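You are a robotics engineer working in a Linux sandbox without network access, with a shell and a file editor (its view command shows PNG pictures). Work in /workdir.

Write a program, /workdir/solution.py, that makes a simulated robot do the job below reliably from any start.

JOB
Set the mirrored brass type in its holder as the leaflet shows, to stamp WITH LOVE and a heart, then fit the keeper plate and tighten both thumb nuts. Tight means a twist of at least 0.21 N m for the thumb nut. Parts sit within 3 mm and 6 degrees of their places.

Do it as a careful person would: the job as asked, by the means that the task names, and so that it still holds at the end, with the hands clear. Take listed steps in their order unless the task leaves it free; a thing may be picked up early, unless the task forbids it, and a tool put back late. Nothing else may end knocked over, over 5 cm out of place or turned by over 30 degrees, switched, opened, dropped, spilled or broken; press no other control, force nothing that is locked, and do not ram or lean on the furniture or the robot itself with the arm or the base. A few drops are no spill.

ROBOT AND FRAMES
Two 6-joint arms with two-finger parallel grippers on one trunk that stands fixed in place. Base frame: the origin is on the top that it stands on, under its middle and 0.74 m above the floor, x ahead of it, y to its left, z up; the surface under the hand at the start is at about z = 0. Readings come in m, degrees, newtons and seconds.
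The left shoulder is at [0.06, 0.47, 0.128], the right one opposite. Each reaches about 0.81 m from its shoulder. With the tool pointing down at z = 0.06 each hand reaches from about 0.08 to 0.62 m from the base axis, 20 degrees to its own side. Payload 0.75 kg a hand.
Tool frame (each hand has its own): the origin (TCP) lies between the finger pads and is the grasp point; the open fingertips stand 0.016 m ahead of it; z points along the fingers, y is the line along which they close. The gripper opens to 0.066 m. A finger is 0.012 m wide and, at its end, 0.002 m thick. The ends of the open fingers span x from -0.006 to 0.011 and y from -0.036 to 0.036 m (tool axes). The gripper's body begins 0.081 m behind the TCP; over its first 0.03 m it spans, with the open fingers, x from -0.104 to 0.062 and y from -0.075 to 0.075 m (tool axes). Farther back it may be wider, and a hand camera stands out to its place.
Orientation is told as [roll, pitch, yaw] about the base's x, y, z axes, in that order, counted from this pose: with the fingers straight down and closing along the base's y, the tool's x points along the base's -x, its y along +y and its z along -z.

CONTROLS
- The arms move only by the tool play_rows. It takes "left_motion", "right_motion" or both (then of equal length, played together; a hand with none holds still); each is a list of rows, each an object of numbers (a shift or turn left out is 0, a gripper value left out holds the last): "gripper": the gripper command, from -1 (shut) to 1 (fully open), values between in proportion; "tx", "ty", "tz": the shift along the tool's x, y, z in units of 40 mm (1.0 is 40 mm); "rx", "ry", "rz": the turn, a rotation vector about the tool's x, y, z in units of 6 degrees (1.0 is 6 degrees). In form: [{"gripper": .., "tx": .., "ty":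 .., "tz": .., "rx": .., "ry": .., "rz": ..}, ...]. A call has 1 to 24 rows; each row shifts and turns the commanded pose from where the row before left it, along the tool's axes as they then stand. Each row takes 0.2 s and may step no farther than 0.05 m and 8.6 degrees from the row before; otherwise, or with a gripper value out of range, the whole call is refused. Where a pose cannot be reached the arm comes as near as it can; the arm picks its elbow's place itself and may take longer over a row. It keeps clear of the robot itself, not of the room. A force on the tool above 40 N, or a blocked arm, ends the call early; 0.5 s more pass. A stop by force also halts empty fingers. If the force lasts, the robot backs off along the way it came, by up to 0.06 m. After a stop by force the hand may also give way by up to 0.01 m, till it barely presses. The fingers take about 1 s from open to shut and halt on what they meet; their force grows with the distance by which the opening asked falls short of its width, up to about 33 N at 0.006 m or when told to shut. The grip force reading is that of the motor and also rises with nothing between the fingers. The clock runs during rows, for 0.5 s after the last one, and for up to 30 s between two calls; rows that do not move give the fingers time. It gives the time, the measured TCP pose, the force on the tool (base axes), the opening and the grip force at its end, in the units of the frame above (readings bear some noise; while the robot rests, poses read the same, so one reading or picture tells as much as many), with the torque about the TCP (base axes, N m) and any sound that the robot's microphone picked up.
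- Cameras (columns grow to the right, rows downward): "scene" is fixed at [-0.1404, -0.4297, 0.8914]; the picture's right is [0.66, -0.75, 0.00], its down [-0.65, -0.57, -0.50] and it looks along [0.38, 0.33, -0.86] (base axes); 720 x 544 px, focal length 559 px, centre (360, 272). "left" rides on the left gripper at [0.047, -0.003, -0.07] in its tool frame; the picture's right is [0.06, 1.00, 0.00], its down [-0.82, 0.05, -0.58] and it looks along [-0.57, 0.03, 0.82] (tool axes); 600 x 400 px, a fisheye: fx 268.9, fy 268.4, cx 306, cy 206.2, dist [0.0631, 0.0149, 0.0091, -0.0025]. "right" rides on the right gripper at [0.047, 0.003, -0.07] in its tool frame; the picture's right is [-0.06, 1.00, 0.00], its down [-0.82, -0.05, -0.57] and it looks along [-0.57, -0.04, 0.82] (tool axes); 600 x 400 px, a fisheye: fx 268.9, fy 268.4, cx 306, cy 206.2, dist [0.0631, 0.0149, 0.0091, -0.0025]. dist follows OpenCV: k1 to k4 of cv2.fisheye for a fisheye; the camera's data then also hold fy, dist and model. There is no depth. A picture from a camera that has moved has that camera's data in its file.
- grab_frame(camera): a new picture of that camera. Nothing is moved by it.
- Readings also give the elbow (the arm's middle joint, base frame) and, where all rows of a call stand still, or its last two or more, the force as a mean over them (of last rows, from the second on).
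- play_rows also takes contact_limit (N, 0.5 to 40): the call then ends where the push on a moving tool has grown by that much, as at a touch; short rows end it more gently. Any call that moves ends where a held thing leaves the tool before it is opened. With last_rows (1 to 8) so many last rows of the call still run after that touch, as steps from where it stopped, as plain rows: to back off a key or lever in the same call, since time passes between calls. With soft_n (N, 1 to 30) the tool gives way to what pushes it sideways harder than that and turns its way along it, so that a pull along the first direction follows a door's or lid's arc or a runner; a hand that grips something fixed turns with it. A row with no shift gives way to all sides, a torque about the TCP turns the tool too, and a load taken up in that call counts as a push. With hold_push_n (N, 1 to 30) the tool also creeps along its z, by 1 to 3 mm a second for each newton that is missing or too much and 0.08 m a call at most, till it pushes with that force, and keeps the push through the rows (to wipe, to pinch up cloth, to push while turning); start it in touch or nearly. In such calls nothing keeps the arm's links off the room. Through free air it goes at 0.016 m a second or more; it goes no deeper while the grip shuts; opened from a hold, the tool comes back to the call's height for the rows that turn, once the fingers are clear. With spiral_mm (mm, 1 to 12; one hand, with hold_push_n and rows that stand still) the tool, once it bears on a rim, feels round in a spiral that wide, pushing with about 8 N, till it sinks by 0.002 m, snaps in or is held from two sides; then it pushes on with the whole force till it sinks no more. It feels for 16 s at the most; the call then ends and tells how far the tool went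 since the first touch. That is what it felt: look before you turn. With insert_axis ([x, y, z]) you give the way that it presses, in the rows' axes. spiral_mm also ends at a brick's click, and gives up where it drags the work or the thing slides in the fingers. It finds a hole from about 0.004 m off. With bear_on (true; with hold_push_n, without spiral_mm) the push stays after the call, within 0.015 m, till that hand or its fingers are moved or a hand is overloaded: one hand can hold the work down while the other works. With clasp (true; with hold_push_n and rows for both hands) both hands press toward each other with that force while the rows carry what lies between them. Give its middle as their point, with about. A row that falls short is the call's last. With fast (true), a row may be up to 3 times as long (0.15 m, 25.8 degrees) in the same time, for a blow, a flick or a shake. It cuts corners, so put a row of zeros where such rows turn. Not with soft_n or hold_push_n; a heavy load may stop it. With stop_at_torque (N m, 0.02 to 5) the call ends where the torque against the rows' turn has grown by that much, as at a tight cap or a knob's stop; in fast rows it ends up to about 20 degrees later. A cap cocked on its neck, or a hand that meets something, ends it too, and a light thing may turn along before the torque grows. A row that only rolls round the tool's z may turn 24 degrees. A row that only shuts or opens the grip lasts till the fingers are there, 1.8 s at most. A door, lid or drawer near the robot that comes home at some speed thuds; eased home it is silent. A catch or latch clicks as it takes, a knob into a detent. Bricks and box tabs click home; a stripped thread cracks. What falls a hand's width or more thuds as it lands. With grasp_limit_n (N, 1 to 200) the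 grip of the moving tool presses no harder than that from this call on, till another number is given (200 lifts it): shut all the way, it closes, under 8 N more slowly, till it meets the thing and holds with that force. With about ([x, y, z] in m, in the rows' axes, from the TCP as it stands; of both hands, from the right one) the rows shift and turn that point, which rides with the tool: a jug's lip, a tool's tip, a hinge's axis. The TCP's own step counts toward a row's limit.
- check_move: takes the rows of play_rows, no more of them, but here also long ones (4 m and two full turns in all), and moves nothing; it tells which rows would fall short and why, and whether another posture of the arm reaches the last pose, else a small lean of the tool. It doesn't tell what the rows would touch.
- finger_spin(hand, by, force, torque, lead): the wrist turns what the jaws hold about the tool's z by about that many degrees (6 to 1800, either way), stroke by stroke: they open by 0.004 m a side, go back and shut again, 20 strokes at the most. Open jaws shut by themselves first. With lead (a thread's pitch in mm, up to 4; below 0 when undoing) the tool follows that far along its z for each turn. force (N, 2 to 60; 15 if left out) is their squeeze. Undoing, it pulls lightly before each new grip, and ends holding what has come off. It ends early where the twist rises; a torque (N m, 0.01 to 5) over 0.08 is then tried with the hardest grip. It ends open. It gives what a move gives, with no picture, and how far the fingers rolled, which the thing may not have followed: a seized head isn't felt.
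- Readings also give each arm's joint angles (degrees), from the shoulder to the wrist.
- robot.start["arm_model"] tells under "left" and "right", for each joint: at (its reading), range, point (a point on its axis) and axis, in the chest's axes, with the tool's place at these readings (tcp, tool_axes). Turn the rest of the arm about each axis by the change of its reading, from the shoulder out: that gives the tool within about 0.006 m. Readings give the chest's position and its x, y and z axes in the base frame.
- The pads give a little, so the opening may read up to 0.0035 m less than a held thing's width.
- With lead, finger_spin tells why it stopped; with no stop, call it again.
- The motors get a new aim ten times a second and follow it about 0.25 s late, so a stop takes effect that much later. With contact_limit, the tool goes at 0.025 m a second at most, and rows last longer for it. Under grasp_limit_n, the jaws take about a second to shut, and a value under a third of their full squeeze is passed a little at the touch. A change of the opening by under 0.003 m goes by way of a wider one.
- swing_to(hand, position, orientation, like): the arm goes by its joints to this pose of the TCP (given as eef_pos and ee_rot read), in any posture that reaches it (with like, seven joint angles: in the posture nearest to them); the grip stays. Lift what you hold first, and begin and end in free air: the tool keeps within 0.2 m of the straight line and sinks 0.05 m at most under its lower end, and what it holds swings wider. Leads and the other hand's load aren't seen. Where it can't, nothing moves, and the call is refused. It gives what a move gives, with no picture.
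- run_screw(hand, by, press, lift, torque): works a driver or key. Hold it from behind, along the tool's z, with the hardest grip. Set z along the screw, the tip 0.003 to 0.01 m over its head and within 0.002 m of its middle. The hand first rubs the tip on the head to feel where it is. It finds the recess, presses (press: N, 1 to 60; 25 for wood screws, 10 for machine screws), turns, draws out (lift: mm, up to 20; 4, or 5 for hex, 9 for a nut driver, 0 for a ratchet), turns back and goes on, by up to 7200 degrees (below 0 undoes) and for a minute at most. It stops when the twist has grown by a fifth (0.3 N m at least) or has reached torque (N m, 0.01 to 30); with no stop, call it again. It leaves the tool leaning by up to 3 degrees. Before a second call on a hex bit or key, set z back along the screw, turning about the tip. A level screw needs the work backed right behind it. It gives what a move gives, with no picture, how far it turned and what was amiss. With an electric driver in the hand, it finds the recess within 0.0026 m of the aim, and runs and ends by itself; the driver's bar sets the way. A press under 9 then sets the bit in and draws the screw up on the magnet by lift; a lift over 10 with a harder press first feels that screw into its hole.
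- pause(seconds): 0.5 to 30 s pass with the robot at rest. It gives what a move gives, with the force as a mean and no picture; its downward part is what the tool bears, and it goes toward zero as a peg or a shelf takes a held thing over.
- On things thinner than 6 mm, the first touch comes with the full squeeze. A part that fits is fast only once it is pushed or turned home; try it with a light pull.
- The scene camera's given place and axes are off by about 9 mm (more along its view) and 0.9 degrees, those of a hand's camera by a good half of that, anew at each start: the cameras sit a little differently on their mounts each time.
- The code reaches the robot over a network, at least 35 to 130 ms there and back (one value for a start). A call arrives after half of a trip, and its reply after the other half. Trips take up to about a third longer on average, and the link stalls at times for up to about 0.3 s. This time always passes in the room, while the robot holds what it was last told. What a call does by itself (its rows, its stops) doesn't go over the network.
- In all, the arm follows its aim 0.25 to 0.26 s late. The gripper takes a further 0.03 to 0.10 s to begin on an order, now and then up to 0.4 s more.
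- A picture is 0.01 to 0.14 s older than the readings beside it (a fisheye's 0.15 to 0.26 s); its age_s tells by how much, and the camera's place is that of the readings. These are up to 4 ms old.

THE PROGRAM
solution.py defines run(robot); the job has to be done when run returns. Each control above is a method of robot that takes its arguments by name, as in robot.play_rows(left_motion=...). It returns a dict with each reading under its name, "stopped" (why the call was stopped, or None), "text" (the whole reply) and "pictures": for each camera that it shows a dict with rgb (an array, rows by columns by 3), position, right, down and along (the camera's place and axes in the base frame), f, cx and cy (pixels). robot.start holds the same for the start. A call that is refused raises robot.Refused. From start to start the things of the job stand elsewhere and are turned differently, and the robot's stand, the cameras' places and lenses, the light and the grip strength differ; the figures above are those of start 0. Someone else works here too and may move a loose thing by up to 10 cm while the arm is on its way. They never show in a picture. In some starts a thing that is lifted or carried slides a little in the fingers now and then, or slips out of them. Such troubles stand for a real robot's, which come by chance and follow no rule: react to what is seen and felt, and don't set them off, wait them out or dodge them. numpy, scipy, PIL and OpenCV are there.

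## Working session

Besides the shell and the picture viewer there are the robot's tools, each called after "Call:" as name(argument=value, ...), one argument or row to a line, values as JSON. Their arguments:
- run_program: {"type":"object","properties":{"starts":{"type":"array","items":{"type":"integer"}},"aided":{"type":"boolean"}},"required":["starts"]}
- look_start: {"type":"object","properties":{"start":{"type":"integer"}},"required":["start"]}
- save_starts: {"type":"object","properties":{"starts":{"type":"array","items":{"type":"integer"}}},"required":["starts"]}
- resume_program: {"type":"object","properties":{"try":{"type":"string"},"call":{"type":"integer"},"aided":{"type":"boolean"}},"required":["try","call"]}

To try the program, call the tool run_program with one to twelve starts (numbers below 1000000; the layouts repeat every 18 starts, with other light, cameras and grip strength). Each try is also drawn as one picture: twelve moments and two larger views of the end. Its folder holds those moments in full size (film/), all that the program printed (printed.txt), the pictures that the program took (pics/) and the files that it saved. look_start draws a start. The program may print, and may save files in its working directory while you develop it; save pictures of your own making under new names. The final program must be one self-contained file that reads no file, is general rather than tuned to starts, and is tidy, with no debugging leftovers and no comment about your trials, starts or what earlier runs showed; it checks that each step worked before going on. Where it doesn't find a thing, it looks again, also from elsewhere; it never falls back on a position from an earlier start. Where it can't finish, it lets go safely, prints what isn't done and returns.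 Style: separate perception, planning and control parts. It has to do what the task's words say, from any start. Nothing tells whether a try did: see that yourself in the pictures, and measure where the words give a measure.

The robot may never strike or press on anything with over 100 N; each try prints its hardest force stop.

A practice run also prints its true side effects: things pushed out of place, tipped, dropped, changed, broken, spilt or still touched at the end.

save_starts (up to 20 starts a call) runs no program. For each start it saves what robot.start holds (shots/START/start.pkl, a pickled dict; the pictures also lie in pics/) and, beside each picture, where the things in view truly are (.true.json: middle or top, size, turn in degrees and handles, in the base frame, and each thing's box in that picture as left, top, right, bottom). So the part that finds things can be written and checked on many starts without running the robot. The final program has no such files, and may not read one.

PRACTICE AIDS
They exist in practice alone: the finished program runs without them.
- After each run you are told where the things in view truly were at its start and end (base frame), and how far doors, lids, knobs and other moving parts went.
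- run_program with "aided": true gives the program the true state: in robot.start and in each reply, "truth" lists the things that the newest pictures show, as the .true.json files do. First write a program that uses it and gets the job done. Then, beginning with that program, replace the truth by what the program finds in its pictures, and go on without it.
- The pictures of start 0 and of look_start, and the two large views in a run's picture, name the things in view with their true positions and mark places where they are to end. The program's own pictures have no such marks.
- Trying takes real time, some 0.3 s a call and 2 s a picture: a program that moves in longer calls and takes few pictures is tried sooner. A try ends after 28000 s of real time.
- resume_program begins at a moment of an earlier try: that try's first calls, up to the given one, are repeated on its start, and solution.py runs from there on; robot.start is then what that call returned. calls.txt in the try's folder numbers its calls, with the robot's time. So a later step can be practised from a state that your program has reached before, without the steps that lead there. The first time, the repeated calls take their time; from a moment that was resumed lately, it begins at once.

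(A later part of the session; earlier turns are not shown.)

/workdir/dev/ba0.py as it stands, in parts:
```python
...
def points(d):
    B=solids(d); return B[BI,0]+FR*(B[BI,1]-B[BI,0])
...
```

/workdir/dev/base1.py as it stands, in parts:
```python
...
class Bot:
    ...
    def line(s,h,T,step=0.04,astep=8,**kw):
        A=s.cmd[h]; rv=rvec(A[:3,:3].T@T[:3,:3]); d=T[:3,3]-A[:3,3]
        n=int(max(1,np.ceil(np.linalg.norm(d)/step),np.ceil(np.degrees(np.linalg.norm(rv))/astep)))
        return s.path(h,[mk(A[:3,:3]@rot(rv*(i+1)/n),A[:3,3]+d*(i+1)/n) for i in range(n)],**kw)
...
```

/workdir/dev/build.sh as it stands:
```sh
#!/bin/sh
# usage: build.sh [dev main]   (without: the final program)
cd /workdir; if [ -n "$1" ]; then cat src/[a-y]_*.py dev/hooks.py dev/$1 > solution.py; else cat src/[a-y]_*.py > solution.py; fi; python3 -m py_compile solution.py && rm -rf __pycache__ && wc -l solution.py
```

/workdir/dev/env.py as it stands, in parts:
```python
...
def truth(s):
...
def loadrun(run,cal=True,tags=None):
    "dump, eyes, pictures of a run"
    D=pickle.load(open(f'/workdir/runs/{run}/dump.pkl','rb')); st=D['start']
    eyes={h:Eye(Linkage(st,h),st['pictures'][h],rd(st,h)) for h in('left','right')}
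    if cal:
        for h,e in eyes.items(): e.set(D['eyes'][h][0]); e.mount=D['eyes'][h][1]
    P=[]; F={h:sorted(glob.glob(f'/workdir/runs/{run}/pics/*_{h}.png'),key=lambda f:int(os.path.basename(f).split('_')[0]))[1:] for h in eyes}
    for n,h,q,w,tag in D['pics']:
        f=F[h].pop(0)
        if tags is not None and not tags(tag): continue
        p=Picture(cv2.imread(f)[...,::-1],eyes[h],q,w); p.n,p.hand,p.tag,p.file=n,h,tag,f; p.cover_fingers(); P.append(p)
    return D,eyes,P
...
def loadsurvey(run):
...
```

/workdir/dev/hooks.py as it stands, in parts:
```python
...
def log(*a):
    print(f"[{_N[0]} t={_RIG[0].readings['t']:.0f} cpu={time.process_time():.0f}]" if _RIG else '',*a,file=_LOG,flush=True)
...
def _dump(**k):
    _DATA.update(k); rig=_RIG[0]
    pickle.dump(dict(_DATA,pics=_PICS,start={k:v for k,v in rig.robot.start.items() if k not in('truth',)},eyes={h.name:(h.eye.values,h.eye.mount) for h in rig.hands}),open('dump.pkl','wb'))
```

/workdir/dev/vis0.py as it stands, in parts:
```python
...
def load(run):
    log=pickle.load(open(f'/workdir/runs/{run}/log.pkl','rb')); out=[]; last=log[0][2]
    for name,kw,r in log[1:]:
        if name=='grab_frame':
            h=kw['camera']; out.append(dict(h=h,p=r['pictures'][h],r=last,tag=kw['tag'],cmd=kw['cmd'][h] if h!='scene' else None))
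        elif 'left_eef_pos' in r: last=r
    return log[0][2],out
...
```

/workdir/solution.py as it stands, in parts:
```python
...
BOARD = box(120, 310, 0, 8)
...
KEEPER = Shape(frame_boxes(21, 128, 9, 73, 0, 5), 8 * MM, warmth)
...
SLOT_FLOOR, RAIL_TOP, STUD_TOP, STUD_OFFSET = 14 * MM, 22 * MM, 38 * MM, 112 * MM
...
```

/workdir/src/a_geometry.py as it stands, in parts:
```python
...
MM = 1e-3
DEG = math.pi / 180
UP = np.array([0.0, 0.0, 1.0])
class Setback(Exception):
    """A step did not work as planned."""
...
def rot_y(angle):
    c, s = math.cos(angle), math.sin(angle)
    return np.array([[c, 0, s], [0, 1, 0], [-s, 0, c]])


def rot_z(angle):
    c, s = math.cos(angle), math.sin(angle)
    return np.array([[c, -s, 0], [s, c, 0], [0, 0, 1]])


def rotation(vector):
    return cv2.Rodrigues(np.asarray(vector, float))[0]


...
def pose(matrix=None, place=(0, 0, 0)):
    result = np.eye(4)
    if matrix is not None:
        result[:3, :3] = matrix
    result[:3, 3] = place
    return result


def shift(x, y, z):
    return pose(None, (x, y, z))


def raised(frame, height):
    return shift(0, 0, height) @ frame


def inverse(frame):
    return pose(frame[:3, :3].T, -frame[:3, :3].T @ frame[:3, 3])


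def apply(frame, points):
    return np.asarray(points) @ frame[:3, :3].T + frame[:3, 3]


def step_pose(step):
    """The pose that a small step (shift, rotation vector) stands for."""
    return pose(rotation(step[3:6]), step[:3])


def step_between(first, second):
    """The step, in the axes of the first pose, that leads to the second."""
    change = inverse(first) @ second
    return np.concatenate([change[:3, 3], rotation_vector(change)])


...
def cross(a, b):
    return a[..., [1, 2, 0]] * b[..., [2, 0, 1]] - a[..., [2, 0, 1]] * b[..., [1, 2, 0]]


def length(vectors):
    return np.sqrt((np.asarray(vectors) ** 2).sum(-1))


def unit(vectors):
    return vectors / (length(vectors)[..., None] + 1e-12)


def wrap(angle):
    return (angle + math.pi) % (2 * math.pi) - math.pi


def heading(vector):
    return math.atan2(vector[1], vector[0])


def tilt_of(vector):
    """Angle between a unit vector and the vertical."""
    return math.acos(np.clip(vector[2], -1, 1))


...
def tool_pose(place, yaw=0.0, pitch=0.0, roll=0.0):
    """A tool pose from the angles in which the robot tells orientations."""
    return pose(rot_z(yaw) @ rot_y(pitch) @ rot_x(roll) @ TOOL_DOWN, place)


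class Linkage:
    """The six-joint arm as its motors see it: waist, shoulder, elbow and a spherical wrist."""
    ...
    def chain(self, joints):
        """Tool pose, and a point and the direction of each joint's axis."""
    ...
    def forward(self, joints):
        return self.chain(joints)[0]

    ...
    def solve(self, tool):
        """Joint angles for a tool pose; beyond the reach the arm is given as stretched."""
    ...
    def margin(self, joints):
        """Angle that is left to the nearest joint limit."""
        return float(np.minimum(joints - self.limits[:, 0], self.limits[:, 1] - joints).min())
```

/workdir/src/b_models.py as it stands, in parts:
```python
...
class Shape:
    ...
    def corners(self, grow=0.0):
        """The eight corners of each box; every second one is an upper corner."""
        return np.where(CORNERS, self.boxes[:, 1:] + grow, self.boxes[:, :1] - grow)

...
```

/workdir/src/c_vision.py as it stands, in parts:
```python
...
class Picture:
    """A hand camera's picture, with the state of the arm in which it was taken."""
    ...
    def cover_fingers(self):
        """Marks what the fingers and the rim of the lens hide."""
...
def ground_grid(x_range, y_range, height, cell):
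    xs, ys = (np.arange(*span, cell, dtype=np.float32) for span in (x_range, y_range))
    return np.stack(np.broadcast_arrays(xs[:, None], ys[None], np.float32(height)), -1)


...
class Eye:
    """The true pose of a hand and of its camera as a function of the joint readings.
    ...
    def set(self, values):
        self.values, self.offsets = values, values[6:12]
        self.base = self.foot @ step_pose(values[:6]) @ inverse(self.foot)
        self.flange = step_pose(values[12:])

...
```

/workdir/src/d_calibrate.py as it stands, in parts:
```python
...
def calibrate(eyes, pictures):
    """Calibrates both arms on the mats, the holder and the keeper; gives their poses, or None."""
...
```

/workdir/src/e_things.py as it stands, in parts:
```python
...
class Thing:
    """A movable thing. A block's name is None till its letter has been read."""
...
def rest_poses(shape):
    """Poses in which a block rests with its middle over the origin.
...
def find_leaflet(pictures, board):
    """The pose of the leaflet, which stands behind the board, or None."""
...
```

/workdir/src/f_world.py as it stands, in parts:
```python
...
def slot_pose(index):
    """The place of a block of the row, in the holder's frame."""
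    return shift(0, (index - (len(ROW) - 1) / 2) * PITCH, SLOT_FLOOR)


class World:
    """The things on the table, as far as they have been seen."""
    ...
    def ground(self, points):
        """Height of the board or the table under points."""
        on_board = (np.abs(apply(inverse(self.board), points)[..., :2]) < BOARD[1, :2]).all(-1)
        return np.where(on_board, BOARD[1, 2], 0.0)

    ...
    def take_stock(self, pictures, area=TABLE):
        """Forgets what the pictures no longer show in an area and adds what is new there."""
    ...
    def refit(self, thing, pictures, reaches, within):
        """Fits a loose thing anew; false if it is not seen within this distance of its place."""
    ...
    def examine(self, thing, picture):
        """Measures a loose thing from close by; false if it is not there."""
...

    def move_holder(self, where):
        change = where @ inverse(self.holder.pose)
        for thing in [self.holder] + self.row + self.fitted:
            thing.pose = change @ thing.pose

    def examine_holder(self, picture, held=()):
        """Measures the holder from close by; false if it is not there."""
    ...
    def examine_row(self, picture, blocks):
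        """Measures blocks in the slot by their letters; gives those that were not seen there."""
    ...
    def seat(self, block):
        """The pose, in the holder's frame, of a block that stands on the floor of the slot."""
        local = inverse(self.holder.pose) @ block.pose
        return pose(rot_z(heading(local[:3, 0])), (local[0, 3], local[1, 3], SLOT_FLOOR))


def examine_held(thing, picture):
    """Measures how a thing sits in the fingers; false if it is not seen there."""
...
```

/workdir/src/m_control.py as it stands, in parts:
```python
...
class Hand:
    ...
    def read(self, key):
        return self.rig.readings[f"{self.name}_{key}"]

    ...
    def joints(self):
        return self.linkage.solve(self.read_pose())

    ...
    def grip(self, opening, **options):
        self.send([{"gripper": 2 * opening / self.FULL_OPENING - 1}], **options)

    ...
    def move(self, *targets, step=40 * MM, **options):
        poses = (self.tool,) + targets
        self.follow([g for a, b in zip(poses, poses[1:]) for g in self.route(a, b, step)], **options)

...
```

```bash
cd /workdir; cat > dev/t9.py <<'E'
exec(open('/workdir/dev/env.py').read())
eyes,P,ps,W,T=loadsurvey('007_start2')
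e=eyes['left']; print(e.linkage.links, e.linkage.limits.T/DEG, e.linkage.shoulder, e.offsets/DEG, apply(e.base,e.linkage.shoulder))
t=tool_pose((.2,.05,.06),90*DEG); t0=time.process_time()
for i in range(1000): e.joints(t)
print(time.process_time()-t0, e.joints(t)/DEG)
lf=find_leaflet(P,ps['board']); w=World(ps,lf,[apply(e.base,e.linkage.shoulder) for e in eyes.values()]); t0=time.process_time(); w.take_stock(P); print(time.process_time()-t0)
for t in w.loose: print(t.name,t.middle*1e3,round(tilt_of(t.pose[:3,2])/DEG))
print(pickle.load(open('/workdir/shots/2/start.pkl','rb')).keys())
for s in (0,1,4,14,15,17): print(s,truth(s)['holder'])
E
python3 dev/t9.py
```

```text
[0.31 0.3  0.2 ] [[-175.   -92.8   14.  -175.    18.  -175. ]
 [ 175.    81.2  160.   175.   126.   175. ]] [0.06 0.47 0.13] [ 0.31  0.32 -0.12 -0.38  2.27 -1.23] [0.06 0.47 0.13]
0.04377494599999998 [ -71.72   33.49   80.55   -0.14   63.45 -159.98]
11.986529099
blank [255.64 346.04  20.81] 0
T [ 362.3  -128.11   23.43] 0
None [124.46  50.21   6.95] 90
O [111.76 108.86  15.41] 0
None [ 119.12 -262.64    7.07] 90
W [ 87.56 346.37  15.4 ] 0
heart [148.59 229.57  23.41] 0
None [ 243.43 -277.99    6.97] 90
L [ 138.72 -194.59   15.42] 0
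E [ 199.19 -247.89   23.4 ] 0
A [184.28 282.05  23.37] 0
N [239.82 252.73  23.43] 0
S [294.86 253.31  23.35] 0
nut [378.63 -52.66  14.45] 0
nut [322.42 358.59  14.48] 0
dict_keys(['stopped', 'text', 't', 'left_eef_pos', 'left_ee_rot', 'left_contact_force', 'left_ft_torque', 'left_gripper_width', 'left_gripper_force', 'left_joint angles', 'left_elbow', 'right_eef_pos', 'right_ee_rot', 'right_contact_force', 'right_ft_torque', 'right_gripper_width', 'right_gripper_force', 'right_joint angles', 'right_elbow', 'chest position', 'chest axes', 'pictures', 'arm_model'])
0 {'name': 'steel type holder', 'centre': [0.237, -0.061, 0.027], 'size': [0.27, 0.056, 0.038], 'yaw': -104.0, 'tilt': 0, 'foot_top_z': [0.008, 0.046], 'box': [-14, -115, 301, 85]}
1 {'name': 'steel type holder', 'centre': [0.152, -0.018, 0.024], 'size': [0.27, 0.056, 0.038], 'yaw': 72.0, 'tilt': 4, 'foot_top_z': [0.0, 0.047], 'box': [77, -128, 431, 48]}
4 {'name': 'steel type holder', 'centre': [0.145, -0.019, 0.026], 'size': [0.27, 0.056, 0.038], 'yaw': 82.0, 'tilt': 9, 'foot_top_z': [0.0, 0.053], 'box': [73, -126, 428, -35]}
14 {'name': 'steel type holder', 'centre': [0.191, -0.04, 0.026], 'size': [0.27, 0.056, 0.038], 'yaw': -51.0, 'tilt': 4, 'foot_top_z': [0.0, 0.053], 'box': [-18, -76, 46, 65]}
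15 {'name': 'steel type holder', 'centre': [0.162, -0.099, 0.019], 'size': [0.27, 0.056, 0.038], 'yaw': 88.0, 'tilt': 0, 'foot_top_z': [0.0, 0.038], 'box': [5, -134, 275, -11]}
17 {'name': 'steel type holder', 'centre': [0.132, 0.026, 0.025], 'size': [0.27, 0.056, 0.038], 'yaw': -71.0, 'tilt': 5, 'foot_top_z': [0.0, 0.051], 'box': [99, -132, 380, -5]}
```

```bash
cd /workdir; cat > src/g_plan.py <<'E'


# ======================================================================================
# Planning
# ======================================================================================

TRAVEL = 70 * MM  # whatever moves across the table keeps above this height
FULL_OPENING = 66 * MM
MOST_LEAN = 53 * DEG
RELEASE = 7 * MM  # by this much the fingers open to let go


def finger_skin(opening):
    finger = FINGER + [0, opening / 2, 0]
    return np.vstack([finger, finger * [1, -1, 1]])


def lifted(tool, skin):
    """A tool pose raised till the hand and these points on it are at the height for travel."""
    lowest = min(apply(tool, skin)[:, 2].min(), (apply(tool, PALM[:, :3])[:, 2] - PALM[:, 3]).min())
    return raised(tool, max(TRAVEL - lowest, 0))


class Room:
    """The solids among which the hands have to move."""

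    def __init__(self, world, without=()):
        solids = [(inverse(where), corners) for where, boxes in world.solids(without) for corners in boxes]
        self.frames, self.boxes = (np.array(column) for column in zip(*solids))
        self.boxes[0, 1, 2] -= 3 * MM  # the fingertips may come close to the board and the table
        self.table = -3 * MM

    def distances(self, points, which=slice(None)):
        """Distance of each point (the last axis) from each of these solids."""
        frames, boxes = self.frames[which], self.boxes[which, :, :, None]
        local = frames[:, :3, :3] @ points.T + frames[:, :3, 3:]
        beyond = np.maximum(boxes[:, 0] - local, local - boxes[:, 1])
        return np.sqrt((np.maximum(beyond, 0) ** 2).sum(1)) + np.minimum(beyond.max(1), 0)

    def gap(self, points, radii=0.0):
        """Least distance of balls from the solids and the table, as far as it is small."""
        centre = points.mean(0, keepdims=True)
        near = self.distances(centre)[:, 0] < np.max(length(points - centre) + radii) + 20 * MM
        heights = points[None, :, 2] - self.table
        return float((np.vstack([heights, self.distances(points, near)]) - radii).min())

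    def ease(self, eye, tool, skin=None):
        """How freely an arm takes a pose: 1 is ample, 0 is touching or at the limit of a joint."""
        joints = eye.joints(tool)
        ease = min(eye.linkage.margin(joints) / (8 * DEG), 1)
        if ease > 0 and skin is not None:
            ease = min(ease, self.gap(apply(tool, skin)) / (5 * MM))
        if ease > 0:
            shoulder, elbow, wrist = apply(eye.base, eye.linkage.chain(joints + eye.offsets)[1][1:4])
            share = np.linspace(0, 1, 7)[:, None]
            palm, upper_arm = apply(tool, PALM[:, :3]), shoulder + share * (elbow - shoulder)
            gaps = (self.gap(palm, PALM[:, 3]), self.gap(wrist + share * (elbow - wrist), 35 * MM),
                    (length(palm - upper_arm[:, None]) - PALM[:, 3]).min() - 40 * MM)
            ease = min(ease, min(gaps) / (14 * MM))
        return ease

    def access(self, eye, tool, skin=None, load=()):
        """The same for a pose to which the hand comes down from above."""
        ease = self.ease(eye, tool, skin)
        if ease > 0:
            ease = min(ease, self.ease(eye, lifted(tool, np.vstack([FINGER[:8], *load]))))
        return ease


class Grip:
    """A way to hold a thing: the tool's pose in the frame of the thing, and the width held.

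    Only a square grip serves to put the thing in its place on the holder.
    """

    def __init__(self, thing, tool, width, square, cost):
        self.thing, self.tool, self.width, self.square, self.cost = thing, tool, width, square, cost

    @property
    def load(self):
        """The corners of the thing in the tool frame."""
        return apply(inverse(self.tool), self.thing.shape.corners().reshape(-1, 3))


def pinch(point, closing, approach):
    """The tool pose that has its pads at a point."""
    return pose(np.column_stack([cross(closing, approach), closing, approach]), point) @ inverse(PAD)


def block_grips(block, where):
    height = block.shape.height
    for axis, sign, angle in itertools.product(range(3), (1, -1), range(-180, 180, 10)):
        closing = sign * np.eye(3)[axis]
        if abs(where[2, axis]) > 0.4 or (axis == 0 and where[2, 2] < -0.5):
            continue
        approach = rotation(closing * angle * DEG) @ ((0, 0, -1) if axis < 2 else (1, 0, 0))
        lean = tilt_of(-where[:3, :3] @ approach)
        if lean > MOST_LEAN:
            continue
        width = (2 * SHANK_HALF, 2 * BLOCK_HALF, block.shape.solid[-1, 1, 2])[axis]
        point = UP * (height - 7 * MM if axis < 2 and where[2, 2] > -0.5 else width / 2)
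        for rise in (0, 4 * MM) if abs(where[2, 2]) < 0.5 else (0,):
            yield Grip(block, pinch(point + rise * where[2, :3], closing, approach), width,
                       axis == angle == rise == 0, lean / DEG / 50 + (axis == 2) + rise / (4 * MM))


def nut_grips(nut, where):
    flat = tilt_of(where[:3, 2]) < 7 * DEG
    level = heading(cross(UP, where[2, :3]))
    for yaw, lean, rise in itertools.product(range(0, 360, 15 if flat else 180), range(-50, 51, 10), (0, 3 * MM)):
        closing = rot_z(level + yaw * DEG)[:, 0]
        approach = rotation(closing * lean * DEG) @ -UP
        if lean % 20 == 0 or not flat:
            tool = pinch((5.5 * MM + rise) * UP, closing, approach) @ shift(2.5 * MM * (lean == 0), 0, 0)
            if tilt_of(-where[:3, :3] @ approach) < MOST_LEAN:
                yield Grip(nut, tool, 2 * NUT_RADIUS, flat and lean == rise == 0, abs(lean) / 50 + rise / (3 * MM))


def keeper_grips(keeper, _):
    for sign in 1, -1:
        yield Grip(keeper, pinch(1.5 * MM * UP, np.array([sign, 0.0, 0.0]), -UP), 42 * MM, True, 0)


def grips_of(thing, where):
    return {NUT: nut_grips, KEEPER: keeper_grips}.get(thing.shape, block_grips)(thing, where)


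class Move:
    """A hand takes a thing with a grip, coming down with this opening."""

    def __init__(self, hand, grip, opening, ease):
        self.hand, self.grip, self.opening, self.ease = hand, grip, opening, ease


class Planner:
    """Finds how a thing gets to one of its goals, if need be by way of rests on the table.

    At a rest the thing may be stood up, gripped anew or taken over by the other hand.
    """

    # Pairs of the number of rests and the least ease, in the order in which they are tried.
    LEVELS = (0, 0.9), (0, 0.55), (1, 0.9), (1, 0.55), (0, 0.3), (1, 0.3), (2, 0.55), (2, 0.3), (1, 0.1), (2, 0.1)

    def __init__(self, world, hands, thing, goals, without=()):
        self.world, self.hands, self.thing, self.goals = world, hands, thing, goals
        self.room = Room(world, [thing, *without])
        self.known = {}

    def remember(self, key, work):
        if key not in self.known:
            self.known[key] = work()
        return self.known[key]

    def take(self, hand, grip, where):
        """The Move with the opening that suits best."""
        tool, best = where @ grip.tool, Move(hand, grip, grip.width, -1.0)
        failures = sum(length(step_between(tool, old) / ([8 * MM] * 3 + [15 * DEG] * 3)) < 1
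                       for old in hand.failed)
        limit = self.room.access(hand.eye, tool) / (1 + failures) ** 2
        for spare, worth in (16 * MM, 1.0), (10 * MM, 0.85), (6 * MM, 0.5):
            if min(limit, worth) > max(best.ease, 0):
                opening = min(grip.width + spare, FULL_OPENING)
                ease = min(limit, worth, self.room.gap(apply(tool, finger_skin(opening))) / (4 * MM))
                best = Move(hand, grip, opening, ease) if ease > best.ease else best
        return best

    def moves(self, where, square):
        """The ways to take the thing from a pose, the most natural first."""
        def cost(move):
            joints = move.hand.eye.joints(where @ move.grip.tool)
            return move.grip.cost + 0.1 * abs(joints[5]) - 0.3 * min(joints[2], 1.3) - 2 * move.ease

        grips = [grip for grip in grips_of(self.thing, where) if grip.square or not square]
        moves = [self.take(hand, grip, where) for hand in self.hands for grip in grips]
        return sorted((move for move in moves if move.ease > 0), key=cost)

    def rests(self):
        """Poses on free spots near the goal: first those that stand, then those that lie."""
        spots = ground_grid((0.12, 0.44), (-0.36, 0.37), 0, 15 * MM).reshape(-1, 3).astype(float)
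        spots[:, 2] = self.world.ground(spots)
        edge = np.abs(apply(inverse(self.world.board), spots)[:, :2]) - BOARD[1, :2]
        free = self.room.distances(spots + 12 * MM * UP)[1:].min(0)
        keep = (np.abs(edge.max(1)) > 22 * MM) & (free > 26 * MM)
        spots, free = spots[keep], free[keep]
        merit = 4 * np.minimum(free, 50 * MM) - length(spots - self.goals[0][:3, 3])
        chosen = []
        for spot in spots[np.argsort(-merit)]:
            if len(chosen) < 14 and all(length(spot - other) > 55 * MM for other in chosen):
                chosen.append(spot)
        kinds = [np.eye(4)]
        if self.thing.shape is not NUT:
            lying = rest_poses(self.thing.shape)[2:]
            kinds += lying + [rest @ pose(rot_z(180 * DEG)) for rest in lying]
        return [[pose(rot_z(yaw * DEG), spot) @ kind for spot in chosen for yaw in range(0, 360, 30)]
                for kind in kinds]

    def destination(self, hand, grip, rests, need):
        """Where a hand brings what it holds, with so many rests yet to come; None if nowhere."""
        def access(where, skin):
            return self.remember((id(hand), grip, where.tobytes()), lambda: self.room.access(
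                hand.eye, where @ grip.tool, skin, grip.load))

        if rests == 0:
            goals = [goal for goal in self.goals if grip.square and access(goal, None) >= need]
            return min(goals, key=lambda goal: abs(hand.eye.joints(goal @ grip.tool)[5]), default=None)
        skin, tried = finger_skin(grip.width + RELEASE), 0
        for kind in self.remember("rests", self.rests)[:1 if rests == 1 else None]:
            if tilt_of(-(kind[0] @ grip.tool)[:3, 2]) < MOST_LEAN + 3 * DEG:
                for where in kind:
                    if access(where, skin) >= need:
                        if self.first_move(where, rests - 1, need):
                            return where
                        tried += 1
                        if rests > 1 and tried > 8:
                            return None
        return None

    def first_move(self, where, rests, need):
        def search():
            moves = self.remember((where.tobytes(), rests == 0), lambda: self.moves(where, rests == 0))
            return next((move for move in moves if move.ease >= need
                         and self.destination(move.hand, move.grip, rests, need) is not None), None)
        return self.remember((where.tobytes(), rests, need), search)

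    def plan(self, least_rests=0):
        """The Move with which the thing's way begins, or None."""
        moves = (self.first_move(self.thing.pose, *level) for level in self.LEVELS if level[0] >= least_rests)
        return next((move for move in moves if move), None)

    def place(self, hand, grip, least_rests=0):
        """Where a hand puts down what it holds, and whether that is the goal."""
        for rests, need in self.LEVELS:
            where = self.destination(hand, grip, rests, need) if rests >= least_rests else None
            if where is not None:
                return where, rests == 0
        return None, False
E
cat > dev/p1.py <<'E'
exec(open('/workdir/dev/env.py').read())
eyes,P,ps,W,T=loadsurvey('007_start2')
class H:
    def __init__(s,n,side): s.name,s.side,s.eye,s.failed=n,side,eyes[n],[]; s.eye.set(np.zeros(18))
hands=[H('left',1),H('right',-1)]
def mkworld(s,leaf=.17):
    T=truth(s); k=T['keeper']['centre']; board=shift(k[0]-.02,k[1],0); h=T['holder']
    hp=pose(rot_z(wrap(2*(h['yaw']+90)*DEG)/2)@rot_y(-h['tilt']*DEG*(s!=14)),h['centre'])@shift(0,0,-.019)
    w=World(dict(board=board,holder=hp,keeper=board@shift(.02,0,.02)),shift(k[0]-.02+leaf,k[1],0)@LEAFLET_LEAN,[(.06,.47),(.06,-.47)])
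    for n,t in T.items():
        if n in('holder','keeper') or n[:4]=='type': continue
        c=np.array(t['centre'],float)
        if n[:3]=='nut':
            d=c-board[:3,3]; o=np.array([np.sign(d[0]),0,0]) if abs(d[0])-.12>abs(d[1])-.31 else np.array([0,np.sign(d[1]),0])
            w.loose.append(Thing(NUT,pose(rotation(cross(UP,o)*t['tilt']*DEG),c)@shift(0,0,-.0065),'nut')); continue
        sh=BLANK if n=='blank' else LETTER; c[2]=t['foot_top_z'][0]; R=rest_poses(sh)[{0:0,90:2,95:3}[t['tilt']]]
        b=Thing(sh,pose(rot_z((t['yaw']+90+FLIP*(t['tilt']>0))*DEG),c)@R,n.upper() if len(n)==1 else n); w.loose.append(b)
    return w
FLIP=int(os.environ.get('FLIP',0))
for s in map(int,sys.argv[1:] or range(18)):
    w=mkworld(s); out=[]; t0=time.process_time()
    for i,n in enumerate(ROW+['keeper','nut','nut']):
        th=w.keeper if n=='keeper' else next(t for t in w.loose if t.name==n)
        if n=='keeper': goals=[w.holder.pose@pose(rot_z(a*DEG),(0,0,RAIL_TOP)) for a in(0,180)]
        elif n=='nut': goals=[w.holder.pose@pose(rot_z(a*DEG),(0,STUD_OFFSET*(1 if i==11 else -1),STUD_TOP)) for a in range(0,360,30)]
        else: goals=[w.holder.pose@slot_pose(i)@pose(rot_z(a*DEG)) for a in((0,180) if n in SYMMETRIC else(0,))]
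        o=''
        for step in range(5):
            pl=Planner(w,hands,th,goals); m=pl.plan()
            if not m: o+='**NONE'; break
            where,fin=pl.place(m.hand,m.grip); lean=lambda p:round(tilt_of(-(p@m.grip.tool)[:3,2])/DEG)
            o+=m.hand.name[0]+(f'{m.ease:.1f}'[1:] if m.ease<.9 else '')+(f'/{lean(th.pose)}>{lean(where)}' if lean(th.pose)>9 or lean(where)>9 else '')+('' if fin else f'({where[0,3]*100:.0f},{where[1,3]*100:.0f})')
            th.pose=where
            if fin: break
        th.pose=goals[0]
        if th in w.loose: w.loose.remove(th)
        (w.row if i<10 else w.fitted).append(th); out.append(f'{n[:2]}:{o}')
    print(s,f'{time.process_time()-t0:.0f}s',' '.join(out),flush=True)
E
timeout 550 python3 dev/p1.py
```

```text
0 1s W:l(15,-9)r I:r T:r/10>10(15,-9)r H:r bl:l L:r O:l V:r E:r he:l ke:r nu:l nu:r
1 2s W:l I:r T:r H:l bl:l L:r O:l V:r E:l he:l ke:l nu:l/14>30(12,14)l nu:l(23,-6)r
2 5s W:l/10>10(12,-3)r I:r(13,-2)r/50>40(12,-3)r T:r H:r/20>20(13,-2)r/50>40(12,-3)r bl:l L:r O:l V:r.7/40>50(12,-3)l E:r(12,5)l he:l ke:l nu:l nu:r
3 4s W:r I:r T:r H:r bl:l L:r/10>10(13,6)l/50>40(12,8)l O:l V:r E:r he:l(11,6)l.6/40>50(12,8)l ke:l nu:l/4>40(12,12)l nu:l(12,-4)r
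4 2s W:l I:r(20,-7)l/40>50(23,0)l T:r H:r bl:l L:r(23,-1)r O:l(23,0)r V:r E:r he:l ke:l nu:l nu:l(21,-7)r
5 1s W:l.4/45>50(17,9)l I:r T:l H:r bl:l L:r O:l.3/40>50(17,8)l V:r(17,9)l E:r(17,5)l he:l ke:l nu:l/34>0(17,17)l nu:l
6 4s W:l/45>50(12,3)r I:r T:r/30>30(13,-14)r/40>50(12,-15)r H:r bl:l/40>50(20,14)l L:r O:l V:r.8/30>30(35,-1)l/40>50(12,6)l E:r he:l ke:r nu:l nu:r
7 6s W:l I:r/20>20(17,2)l T:r H:r/45>50(17,-7)r bl:l L:r O:l V:r(17,9)l E:r(17,5)l he:l ke:l nu:r/20>20(17,17)l nu:r
8 1s W:l I:r T:r H:r bl:l L:l O:l V:r(17,9)l E:l he:l ke:l nu:l.9 nu:r/4>40(26,-13)r
9 2s W:l I:l T:r H:l/15>15(11,-0)r/45>50(12,-7)r bl:l L:r/45>50(36,6)l O:l V:r(12,-1)l E:l he:l ke:l nu:l nu:r
10 1s W:l I:l/10>10(14,-12)r T:r H:r bl:l L:r/15>15(33,11)r.6/45>50(32,0)l O:l V:r(32,3)l E:r/40>50(32,11)l he:l ke:l nu:l nu:r
11 5s W:l I:r.6/35>35(17,-6)r.8/45>50(23,-13)r T:r H:r bl:l L:r O:l V:r(17,9)l E:r(17,5)l he:l ke:l nu:l/20>20(17,17)l nu:r
12 2s W:l(17,-1)r I:r T:l(17,-1)r H:r bl:l L:r(17,-3)r.7/40>50(17,-15)r O:r V:r E:r he:l.9 ke:r nu:l nu:r
13 3s W:l/20>20(16,1)r.7/40>50(30,-12)r I:r/40>50(17,-4)r T:r H:r bl:l L:r(17,6)l O:l V:r(17,9)l E:l he:l ke:l nu:l nu:r
14 1s W:l(27,-1)r I:r T:r H:r bl:l L:r O:l V:r E:r he:l ke:l nu:r.4/5>50(23,11)l nu:r
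15 2s W:l(24,3)r I:r T:r/10>10(22,-19)r/40>50(24,-19)r H:r/40>50(24,-19)r bl:l.8/30>30(21,-10)l/40>50(24,3)r L:r O:r.7/10>10(21,-9)r.7/40>50(23,-9)r V:r E:r he:l ke:r nu:l nu:r
16 3s W:l I:l/20>20(13,-10)r/40>50(12,-4)r T:r H:r bl:l L:r.5/45>50(12,-6)r O:l/10>10(12,0)l V:r E:r he:l.6/50>40(12,14)l ke:l nu:l/16>0(12,12)l nu:r
17 1s W:l/10>10(21,5)l I:r T:r H:r bl:l L:r O:l V:r E:r he:l/10>10(20,9)l ke:l nu:l/38>0(18,14)l nu:r
```

```bash
cd /workdir; cat >> src/g_plan.py <<'E'

    def renew(self, move, tool):
        """The Move that comes nearest to a planned tool pose now that the thing has been measured."""
        grips = [grip for grip in grips_of(self.thing, self.thing.pose) if grip.square or not move.grip.square]
        misses = [length(step_between(tool, self.thing.pose @ grip.tool) / ([15 * MM] * 3 + [20 * DEG] * 3))
                  for grip in grips]
        moves = [(self.take(move.hand, grip, self.thing.pose), miss) for grip, miss in zip(grips, misses) if miss < 1]
        moves = [(new, miss) for new, miss in moves if new.ease > 0.5 * move.ease]
        return max(moves, key=lambda pair: pair[0].ease - pair[1], default=[None])[0]


def straight(eye, first, last, step):
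    """Joint goals along a short straight line."""
    change = step_between(first, last)
    count = math.ceil(max(length(change[:3]) / step, length(change[3:]) / (8 * DEG), 1))
    return [eye.joints(first @ step_pose(change * k / count)) for k in range(1, count + 1)]


def sweep(eye, stops, skin, pace=1.0):
    """Joint goals that lead evenly through these joint angles and keep the height for travel."""
    goals = []
    for first, last in zip(stops, stops[1:]):
        distance = length(eye.tool(last)[:3, 3] - eye.tool(first)[:3, 3])
        count = math.ceil(max(distance / (40 * MM), np.abs(last - first).sum() / (22 * DEG), 0.5) / pace)
        goals += [eye.joints(lifted(eye.tool(first + (last - first) * k / count), skin))
                  for k in range(1, count + 1)]
    return goals


def plan_route(room, hand, target, skin, pace):
    """Joint goals to a target; where the direct way is tight, by way of open ground."""
    eye, first, last = hand.eye, hand.joints, hand.eye.joints(target)
    ways = [[]]
    for x, y in (0.25, 0.24), (0.24, 0.10), (0.29, 0.36):
        hub = eye.joints(tool_pose((x, hand.side * y, 0.13)))
        early, late = np.append(hub[:5], first[5]), np.append(hub[:5], last[5])
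        ways += [[early], [late], [early, late]]
    ample = min(room.ease(eye, hand.tool, skin), room.ease(eye, target, skin), 0.9) - 0.1
    best = -np.inf, None
    for way in ways:
        goals = sweep(eye, [first, *way, last], skin, pace)
        ease = min(room.ease(eye, eye.tool(goal), skin) for goal in goals)
        best = (ease, goals) if ease > best[0] else best
        if ease >= ample:
            break
    if best[0] < min(ample, 0):
        raise Setback(f"there is no free way for the {hand.name} arm")
    return best[1]


def plan_views(room, hands, point, count, distance=0.2):
    """Pairs of a hand and a tool pose that show a point from as many sides as may be."""
    options, skin = [], finger_skin(FULL_OPENING)
    for hand, yaw, pitch in itertools.product(hands, range(0, 360, 30), (10, -15, 30)):
        tool = tool_pose((0, 0, 0), yaw * DEG, pitch * DEG)
        camera = tool @ hand.eye.mount
        sight = camera[:3, :3] @ unit(np.array([0, -0.25, 1]))
        tool = lifted(shift(*(point - distance * sight - camera[:3, 3])) @ tool, skin)
        ease = room.ease(hand.eye, tool, skin)
        if ease > 0.5:
            options.append((ease - sight[2] + hand.side * np.sign(point[1]), sight, hand, tool))
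    chosen = []
    while options and len(chosen) < count:
        merits = [merit - 3 * sum((sight @ other[1]) ** 8 for other in chosen) for merit, sight, _, _ in options]
        chosen.append(options.pop(int(np.argmax(merits))))
    return [option[2:] for option in chosen]
E
cat > src/m_control.py <<'E'


# ======================================================================================
# Control: the arms
# ======================================================================================

class Rig:
    """The robot with its latest readings and its two hands."""

    def __init__(self, robot):
        self.robot, self.readings = robot, robot.start
        self.hands = [Hand(self, "left", 1), Hand(self, "right", -1)]

    def call(self, control, **arguments):
        try:
            reply = getattr(self.robot, control)(**arguments)
        except self.robot.Refused as refusal:
            raise Setback(f"{control} was refused: {refusal}") from refusal
        if "left_eef_pos" in reply:
            self.readings = reply
        return reply


class Hand:
    """One arm, moved by true poses.

    Friction lets each joint stand still while its command crosses a dead band. The hand
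    keeps track of where in that band the command lies (the lead) and takes up the slack.
    """

    BAND = np.array([0.28, 0.68, 0.37, 0.1, 0.1, 0.2]) * DEG
    STILL = np.array([0.03, 0.05, 0.07, 0.2, 0.25, 0.3]) * DEG

    def __init__(self, rig, name, side):
        self.rig, self.name, self.side = rig, name, side
        self.linkage = Linkage(rig.readings, name)
        self.eye = Eye(self.linkage, rig.readings["pictures"][name], self.read_pose())
        self.lead = np.zeros(6)
        self.held = None  # the Grip on what the hand holds
        self.failed = []  # tool poses at which a grasp has failed

    def read(self, key):
        return self.rig.readings[f"{self.name}_{key}"]

    def read_pose(self):
        roll, pitch, yaw = np.array(self.read("ee_rot")) * DEG
        return tool_pose(self.read("eef_pos"), yaw, pitch, roll)

    @property
    def joints(self):
        return self.linkage.solve(self.read_pose())

    @property
    def tool(self):
        return self.eye.tool(self.joints)

    @property
    def opening(self):
        return self.read("gripper_width")

    @property
    def carried(self):
        """The pose of the thing that is held."""
        return self.tool @ inverse(self.held.tool)

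    @property
    def skin(self):
        """Points on the fingers and on what they hold."""
        if self.held:
            return np.vstack([finger_skin(self.held.width), self.held.load])
        return finger_skin(FULL_OPENING)

    def look(self):
        data = self.rig.call("grab_frame", camera=self.name)["pictures"][self.name]
        picture = Picture(data["rgb"], self.eye, self.joints, self.opening)
        picture.cover_fingers()
        return picture

    def send(self, rows, **options):
        for start in range(0, len(rows), 24):
            reply = self.rig.call("play_rows", **{f"{self.name}_motion": rows[start:start + 24]}, **options)
            if reply["stopped"]:
                self.lead = np.zeros(6)
                raise Setback(f"the {self.name} arm was stopped: {reply['stopped']}")

    def grip(self, opening):
        self.send([{"gripper": 2 * opening / FULL_OPENING - 1}])

    def follow(self, goals, opening=None, touch=False, rest=0):
        """Leads the joints through a list of goals; with touch, something may hold them back."""
        first = self.joints
        at, lead, side = first, np.clip(self.lead, -self.BAND, self.BAND), np.zeros(6)
        commands = [first + self.lead]
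        for goal in goals:
            moves = np.abs(goal - at) > self.STILL
            side = np.where(moves, np.sign(goal - at), side)
            lead = np.where(moves, side * self.BAND, lead)
            if len(commands) == 1 and len(goals) > 1:
                commands.append(at + lead)
            at = np.where(moves, goal, at)
            commands.append(at + lead)
        poses = [self.linkage.forward(command) for command in commands]
        steps = [step_between(a, b) / ([40 * MM] * 3 + [6 * DEG] * 3) for a, b in zip(poses, poses[1:])]
        rows = [dict(zip(("tx", "ty", "tz", "rx", "ry", "rz"), map(float, step))) for step in steps]
        if opening is not None:
            rows[0]["gripper"] = 2 * opening / FULL_OPENING - 1
        self.send(rows + [{}] * rest, fast=any(length(s[:3]) > 1.24 or length(s[3:]) > 1.42 for s in steps))
        self.lead = commands[-1] - self.joints
        if not touch:
            driven = (side != 0) & (np.abs(self.joints - first) > 2 * self.STILL)
            self.lead = np.where(driven, side * self.BAND, np.clip(self.lead, -self.BAND, self.BAND))

    def move(self, *targets, step=12 * MM, **options):
        """Goes through tool poses on straight lines."""
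        poses = (self.tool,) + targets
        self.follow([goal for a, b in zip(poses, poses[1:]) for goal in straight(self.eye, a, b, step)], **options)

    def carry(self, *targets, **options):
        """The same with poses of the thing that is held."""
        self.move(*(target @ self.held.tool for target in targets), **options)

    def rise(self):
        """Goes straight up to the height for travel."""
        target = lifted(self.tool, self.skin)
        if target[2, 3] > self.tool[2, 3] + 5 * MM:
            self.move(target, step=15 * MM)
E
cat > src/n_skills.py <<'E'


# ======================================================================================
# Control: handling things
# ======================================================================================

# Places (for the left hand), yaw, pitch and roll from which each hand looks over the table.
SURVEY = [((0.30, 0.32, 0.20), 0, 10, 0), ((0.35, 0.26, 0.16), 0, 0, 0), ((0.33, 0.08, 0.16), 0, 0, 0),
          ((0.21, 0.07, 0.15), 0, 10, 0), ((0.17, 0.24, 0.20), 0, 15, 0), ((0.26, 0.27, 0.16), 90, 0, 0),
          ((0.23, 0.04, 0.11), 90, 0, 0), ((0.26, 0.16, 0.14), -45, 0, 25), ((0.24, 0.10, 0.11), -90, 0, 0),
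          ((0.24, 0.17, 0.15), -170, 0, 0), ((0.20, 0.27, 0.17), -90, 0, 0)]
PARKED = (0.24, 0.40, 0.20), 0, 0, 0
GIVE = 3 * MM  # by about this much the opening reads less than the width of what is held


class Missing(Setback):
    """A thing is not where it was thought to be."""

    def __init__(self, thing, message):
        super().__init__(f"the {thing.name or 'block'} {message}")
        self.thing = thing


def station(hand, place, yaw, pitch, roll):
    """A tool pose that is given for the left hand, mirrored for the right one."""
    return tool_pose(np.array(place) * [1, hand.side, 1], hand.side * yaw * DEG, pitch * DEG,
                     hand.side * roll * DEG)


def survey(rig):
    """Pictures of the whole table; the hands start high or parked, and end parked."""
    def go(hand, view):
        goal = hand.eye.joints(station(hand, *view))
        hand.follow(sweep(hand.eye, [hand.joints, goal], hand.skin), opening=FULL_OPENING, rest=1)

    pictures = []
    go(rig.hands[1], PARKED)
    for hand in rig.hands:
        for view in SURVEY:
            go(hand, view)
            pictures.append(hand.look())
        go(hand, PARKED)
    return pictures


def around(point, reach):
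    return [(value - reach, value + reach) for value in point[:2]]


class Handler:
    """Takes things, carries them and puts them down, and keeps the world up to date."""

    def __init__(self, rig, world):
        self.rig, self.hands, self.world = rig, rig.hands, world

    def park(self, hand):
        target = station(hand, *PARKED)
        if length(hand.tool[:3, 3] - target[:3, 3]) > 30 * MM:
            self.go(hand, target)

    def go(self, hand, target):
        thing = hand.held and hand.held.thing
        hand.rise()
        route = plan_route(Room(self.world, [thing]), hand, target, hand.skin,
                           0.6 if thing is self.world.keeper else 1.0)
        hand.follow(route, opening=None if thing else FULL_OPENING, rest=1)

    def hover(self, hand, tool):
        """Brings a hand over a tool pose and takes a picture there."""
        for other in self.hands:
            if other is not hand:
                self.park(other)
        target = lifted(tool, hand.skin)
        self.go(hand, target)
        if length(hand.tool[:3, 3] - target[:3, 3]) > 6 * MM:
            hand.move(target, rest=1)
        if length(hand.tool[:3, 3] - target[:3, 3]) > 6 * MM:
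            hand.failed.append(tool)
            raise Setback(f"the {hand.name} arm fell short")
        return hand.look()

    def look_at(self, point, count, distance=0.2):
        views = plan_views(Room(self.world), self.hands, point, count, distance)
        return [self.hover(hand, tool) for hand, tool in sorted(views, key=lambda view: view[0].side)]

    def approach(self, move):
        """Measures a thing from over it; gives the Move that fits what was seen, or None."""
        thing = move.grip.thing
        tool = thing.pose @ move.grip.tool
        picture = self.hover(move.hand, tool)
        if not self.world.examine(thing, picture):
            raise Missing(thing, "is not where it was")
        self.world.examine_around(thing, picture)
        return Planner(self.world, self.hands, thing, []).renew(move, tool)

    def pick(self, move):
        hand, grip, thing = move.hand, move.grip, move.grip.thing
        tool = thing.pose @ grip.tool
        hand.failed.append(tool)
        hand.move(lifted(tool, hand.skin), opening=move.opening, rest=1)
        if move.opening < grip.width + 12 * MM:
            top = apply(thing.pose, thing.shape.corners())[..., 2].max()
            over = raised(tool, top + 8 * MM - apply(tool, FINGER)[:, 2].min())
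            hand.move(over)
            if abs(step_between(over, hand.tool)[1]) > 0.7 * MM:
                hand.move(over)
        hand.move(tool, touch=True)
        log('pick', thing.name, hand.name, f'ease {move.ease:.2f} open {move.opening*1e3:.0f} lean {tilt_of(-tool[:3,2])/DEG:.0f} err', step_between(tool, hand.tool)/([MM]*3+[DEG]*3))
        if hand.tool[2, 3] > tool[2, 3] + 2 * MM:
            hand.move(tool, touch=True)
        if hand.tool[2, 3] > tool[2, 3] + 3.5 * MM:
            raise Missing(thing, "could not be reached: the fingers met something")
        reached = inverse(thing.pose) @ hand.tool
        hand.grip(0)
        log('  width', f'{(hand.opening-grip.width)*1e3:.1f}', hand.read('gripper_force'))
        if abs(hand.opening + GIVE - grip.width) > 3.5 * MM:
            hand.grip(move.opening)
            raise Missing(thing, "is not between the fingers")
        x, _, z = step_between(grip.tool, reached)[:3]
        hand.held = Grip(thing, grip.tool @ shift(x, 0, z), grip.width, grip.square, 0)
        hand.failed.pop()
        if thing in self.world.loose:
            self.world.loose.remove(thing)
        hand.rise()
        self.check_hold(hand)

    def check_hold(self, hand):
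        if hand.opening < hand.held.width - GIVE - 5 * MM:
            raise Setback(f"the {hand.held.thing.name or 'block'} has slipped out")

    def bring(self, hand, where):
        """Carries the held thing over a pose and measures how it sits in the fingers."""
        picture = self.hover(hand, where @ hand.held.tool)
        self.check_hold(hand)
        thing = hand.held.thing
        thing.pose = hand.carried
        seen = examine_held(thing, picture)
        log('  held', seen, step_between(hand.held.tool, inverse(thing.pose) @ hand.tool)/([MM]*3+[DEG]*3))
        if seen:
            hand.held.tool = inverse(thing.pose) @ hand.tool
        return picture

    def let_go(self, hand, where):
        """Opens the fingers on a thing that has come to rest at a pose, and goes up."""
        grip = hand.held
        hand.grip(grip.width + RELEASE)
        hand.held, grip.thing.pose, grip.thing.views = None, where, []
        hand.rise()

    def put_down(self, hand, where):
        thing = hand.held.thing
        self.bring(hand, where)
        hand.carry(raised(where, 20 * MM), raised(where, 4 * MM))
        hand.carry(raised(where, -1 * MM), step=3 * MM, touch=True)
        log('put', thing.name, where[:3, 3]/MM, step_between(where, hand.carried)/([MM]*3+[DEG]*3))
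        self.world.loose.append(thing)
        self.let_go(hand, where)

    def set_block(self, hand, seat):
        """Sets the held block into the slot; seat is its pose in the holder's frame."""
        world, block = self.world, hand.held.thing
        aside = min(2.5 * MM, (SLOT_HALF - BLOCK_HALF - seat[1, 3]) / 3)

        def at(along, height):
            return world.holder.pose @ shift(0, along, height) @ seat

        def err():
            return step_between(at(0, 0) @ inverse(seat) @ shift(*seat[:3, 3]), hand.carried @ pose(seat[:3, :3].T))/([MM]*3+[DEG]*3)

        picture = self.bring(hand, at(2.5 * MM, 0))
        old = world.holder.pose
        if not world.examine_holder(picture, [block]):
            raise Missing(world.holder, "is not where it was")
        log('  holder', step_between(old, world.holder.pose)/([MM]*3+[DEG]*3))
        hand.carry(at(2.5 * MM, 42 * MM), at(2.5 * MM, 20 * MM), at(aside, 12 * MM), step=8 * MM, rest=1)
        log('  over', err())
        picture = hand.look(); old = world.holder.pose; block.pose = hand.carried
        log('  again', examine_held(block, picture), step_between(hand.carried, block.pose)/([MM]*3+[DEG]*3), world.examine_holder(picture, [block]), step_between(old, world.holder.pose)/([MM]*3+[DEG]*3))
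        hand.carry(at(aside, 3 * MM), step=4 * MM, touch=True)
        log('  in', err())
        hand.carry(at(0, 2 * MM), at(0, -1 * MM), step=4 * MM, touch=True)
        log('  down', err(), hand.read('contact_force'))
        world.row.append(block)
        self.let_go(hand, at(0, 0))
        picture = hand.look()
        world.examine_holder(picture)
        unseen = world.examine_row(picture, world.row)
        log('  row', [b.name for b in unseen], *[f"{b.name}:{(world.seat(b)[:2,3]-slot_pose(i)[:2,3])*1e3}{(heading(world.seat(b)[:3,0])/DEG+90)%180-90:.0f}" for i, b in enumerate(world.row)])
E
cat > src/p_job.py <<'E'


# ======================================================================================
# The job
# ======================================================================================

def explore(rig):
    """Calibrates the arms and finds everything on the table."""
    eyes = [hand.eye for hand in rig.hands]
    pictures = survey(rig)
    poses = calibrate(eyes, pictures)
    leaflet = find_leaflet(pictures, poses["board"])
    world = World(poses, leaflet, [apply(eye.base, eye.linkage.shoulder) for eye in eyes])
    world.take_stock(pictures)
    return world


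class Job(Handler):

    def choose_block(self, name):
        """The block that is the one wanted, or else the one that most likely is."""
        def doubt(block):
            if block.name == name:
                return 0 if block.sure else 1
            if block.name is None:
                return 2 if block.standing else 3
            return 5 if block.sure else 4

        block = min(self.world.blocks, key=doubt, default=None)
        return block if block and doubt(block) < 5 else None

    def step(self):
        world = self.world
        name = ROW[len(world.row)]
        thing = self.choose_block(name)
        seats = [slot_pose(len(world.row)) @ pose(rot_z(turn * DEG)) for turn in (0, 180)[:1 + (name in SYMMETRIC)]]
        goals = [world.holder.pose @ seat for seat in seats]
        move = Planner(world, self.hands, thing, goals).plan()
        if not move:
            raise Setback(f"there is no way to take the {name}")
        old = thing.pose
        move = self.approach(move)
        log('approach', name, thing.name, thing.sure, bool(move), step_between(old, thing.pose)/([MM]*3+[DEG]*3))
        if not move or (thing.standing and thing.name != name):
            return
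        self.pick(move)
        where, final = Planner(world, self.hands, thing, goals).place(move.hand, move.hand.held)
        if final:
            self.set_block(move.hand, inverse(world.holder.pose) @ where)
        else:
            self.put_down(move.hand, where)
E
python3 - <<'E'
import re
f='/workdir/src/f_world.py'; s=open(f).read()
s=s.replace('''    def move_holder(self, where):''','''    def examine_around(self, thing, picture):
        """Measures the blocks next to a thing, and adds those that are new there."""
        for other in self.blocks:
            if other is not thing and length(other.middle - thing.middle) < 45 * MM:
                self.refit(other, [picture], (4, 2.5), 3 * MM)

    def move_holder(self, where):''')
open(f,'w').write(s)
E
cat >> dev/hooks.py <<'E'
import io
class _Pk(pickle.Pickler):
    def persistent_id(s,o):
        if isinstance(o,Shape): return next(k for k,v in globals().items() if v is o)
        if isinstance(o,Picture): return 'None'
class _Un(pickle.Unpickler):
    def persistent_load(s,k): return eval(k)
def _state(job):
    w=job.world; th=list(dict.fromkeys([w.holder,w.keeper]+w.loose+w.row+w.fitted+[h.held.thing for h in job.hands if h.held])); ix=lambda L:[th.index(t) for t in L]
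    return dict(n=_N[0],things=[(next(k for k in('HOLDER','KEEPER','LETTER','BLANK','NUT') if globals()[k] is t.shape),t.pose,t.name,t.sure) for t in th],loose=ix(w.loose),row=ix(w.row),fitted=ix(w.fitted),board=w.board,leaflet=w.leaflet,
        hands=[(h.eye.values,h.eye.mount,h.eye.wood,h.lead,h.held and(th.index(h.held.thing),h.held.tool,h.held.width,h.held.square)) for h in job.hands])
_CK={}
def _check(job):
    _CK[_N[0]]=_state(job); pickle.dump(_CK,open('ck.pkl','wb'))
def _restore(st,hands):
    for h,(v,m,wd,ld,_) in zip(hands,st['hands']): h.eye.set(v); h.eye.mount,h.eye.wood,h.lead=m,wd,ld
    w=World(dict(board=st['board'],holder=np.eye(4),keeper=np.eye(4)),st['leaflet'],[apply(h.eye.base,h.eye.linkage.shoulder) for h in hands]); th=[]
    for k,p,n,su in st['things']: th.append(Thing(globals()[k],p,n)); th[-1].sure=su
    w.holder,w.keeper=th[:2]; w.loose,w.row,w.fitted=([th[i] for i in st[k]] for k in('loose','row','fitted'))
    for h,x in zip(hands,st['hands']): h.held=x[4] and Grip(th[x[4][0]],*x[4][1:],0)
    return w
def _begin(robot):
    "rig and world, from a checkpoint when resumed (dev/resume.txt: run folder and call)"
    if robot.start['t']>1:
        run,n=open('/workdir/dev/resume.txt').read().split(); D=pickle.load(open(f'/workdir/runs/{run}/dump.pkl','rb')); now=robot.start
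        class R: start=D['start']
        rig=Rig(R); rig.robot=robot; rig.readings=dict(D['start'],**now); _RIG.append(rig); _N[0]=int(n); _DATA['start0']=D['start']
        return rig,_restore(pickle.load(open(f'/workdir/runs/{run}/ck.pkl','rb'))[int(n)],rig.hands)
    rig=Rig(robot); _DATA['tag']='survey'; w=explore(rig); _DATA['tag']='job'; return rig,w
E
python3 - <<'E'
f='/workdir/dev/hooks.py'; s=open(f).read()
a=s.index('import io\nclass _Pk'); b=s.index('def _state'); s=s[:a]+s[b:]
s=s.replace("start={k:v for k,v in rig.robot.start.items() if k not in('truth',)}","start=_DATA.get('start0') or {k:v for k,v in rig.robot.start.items() if k not in('truth',)}")
open(f,'w').write(s)
E
cat > dev/m_a.py <<'E'
def run(robot):
    try:
        rig,world=_begin(robot); job=Job(rig,world); log('world',[(t.name,round(tilt_of(t.pose[:3,2])/DEG)) for t in world.loose])
        for i in range(16):
            _check(job); _dump()
            if len(world.row)==10: break
            job.step()
    except Exception: log(traceback.format_exc()); print('EXC')
    _dump()
E
dev/build.sh m_a.py; head -5 runs/010_start2/calls.txt
```

```text
2000 solution.py
1 2.2 s play_rows
2 4.2 s play_rows
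3 5.6 s play_rows
4 6.5 s play_rows
5 7.3 s play_rows
```

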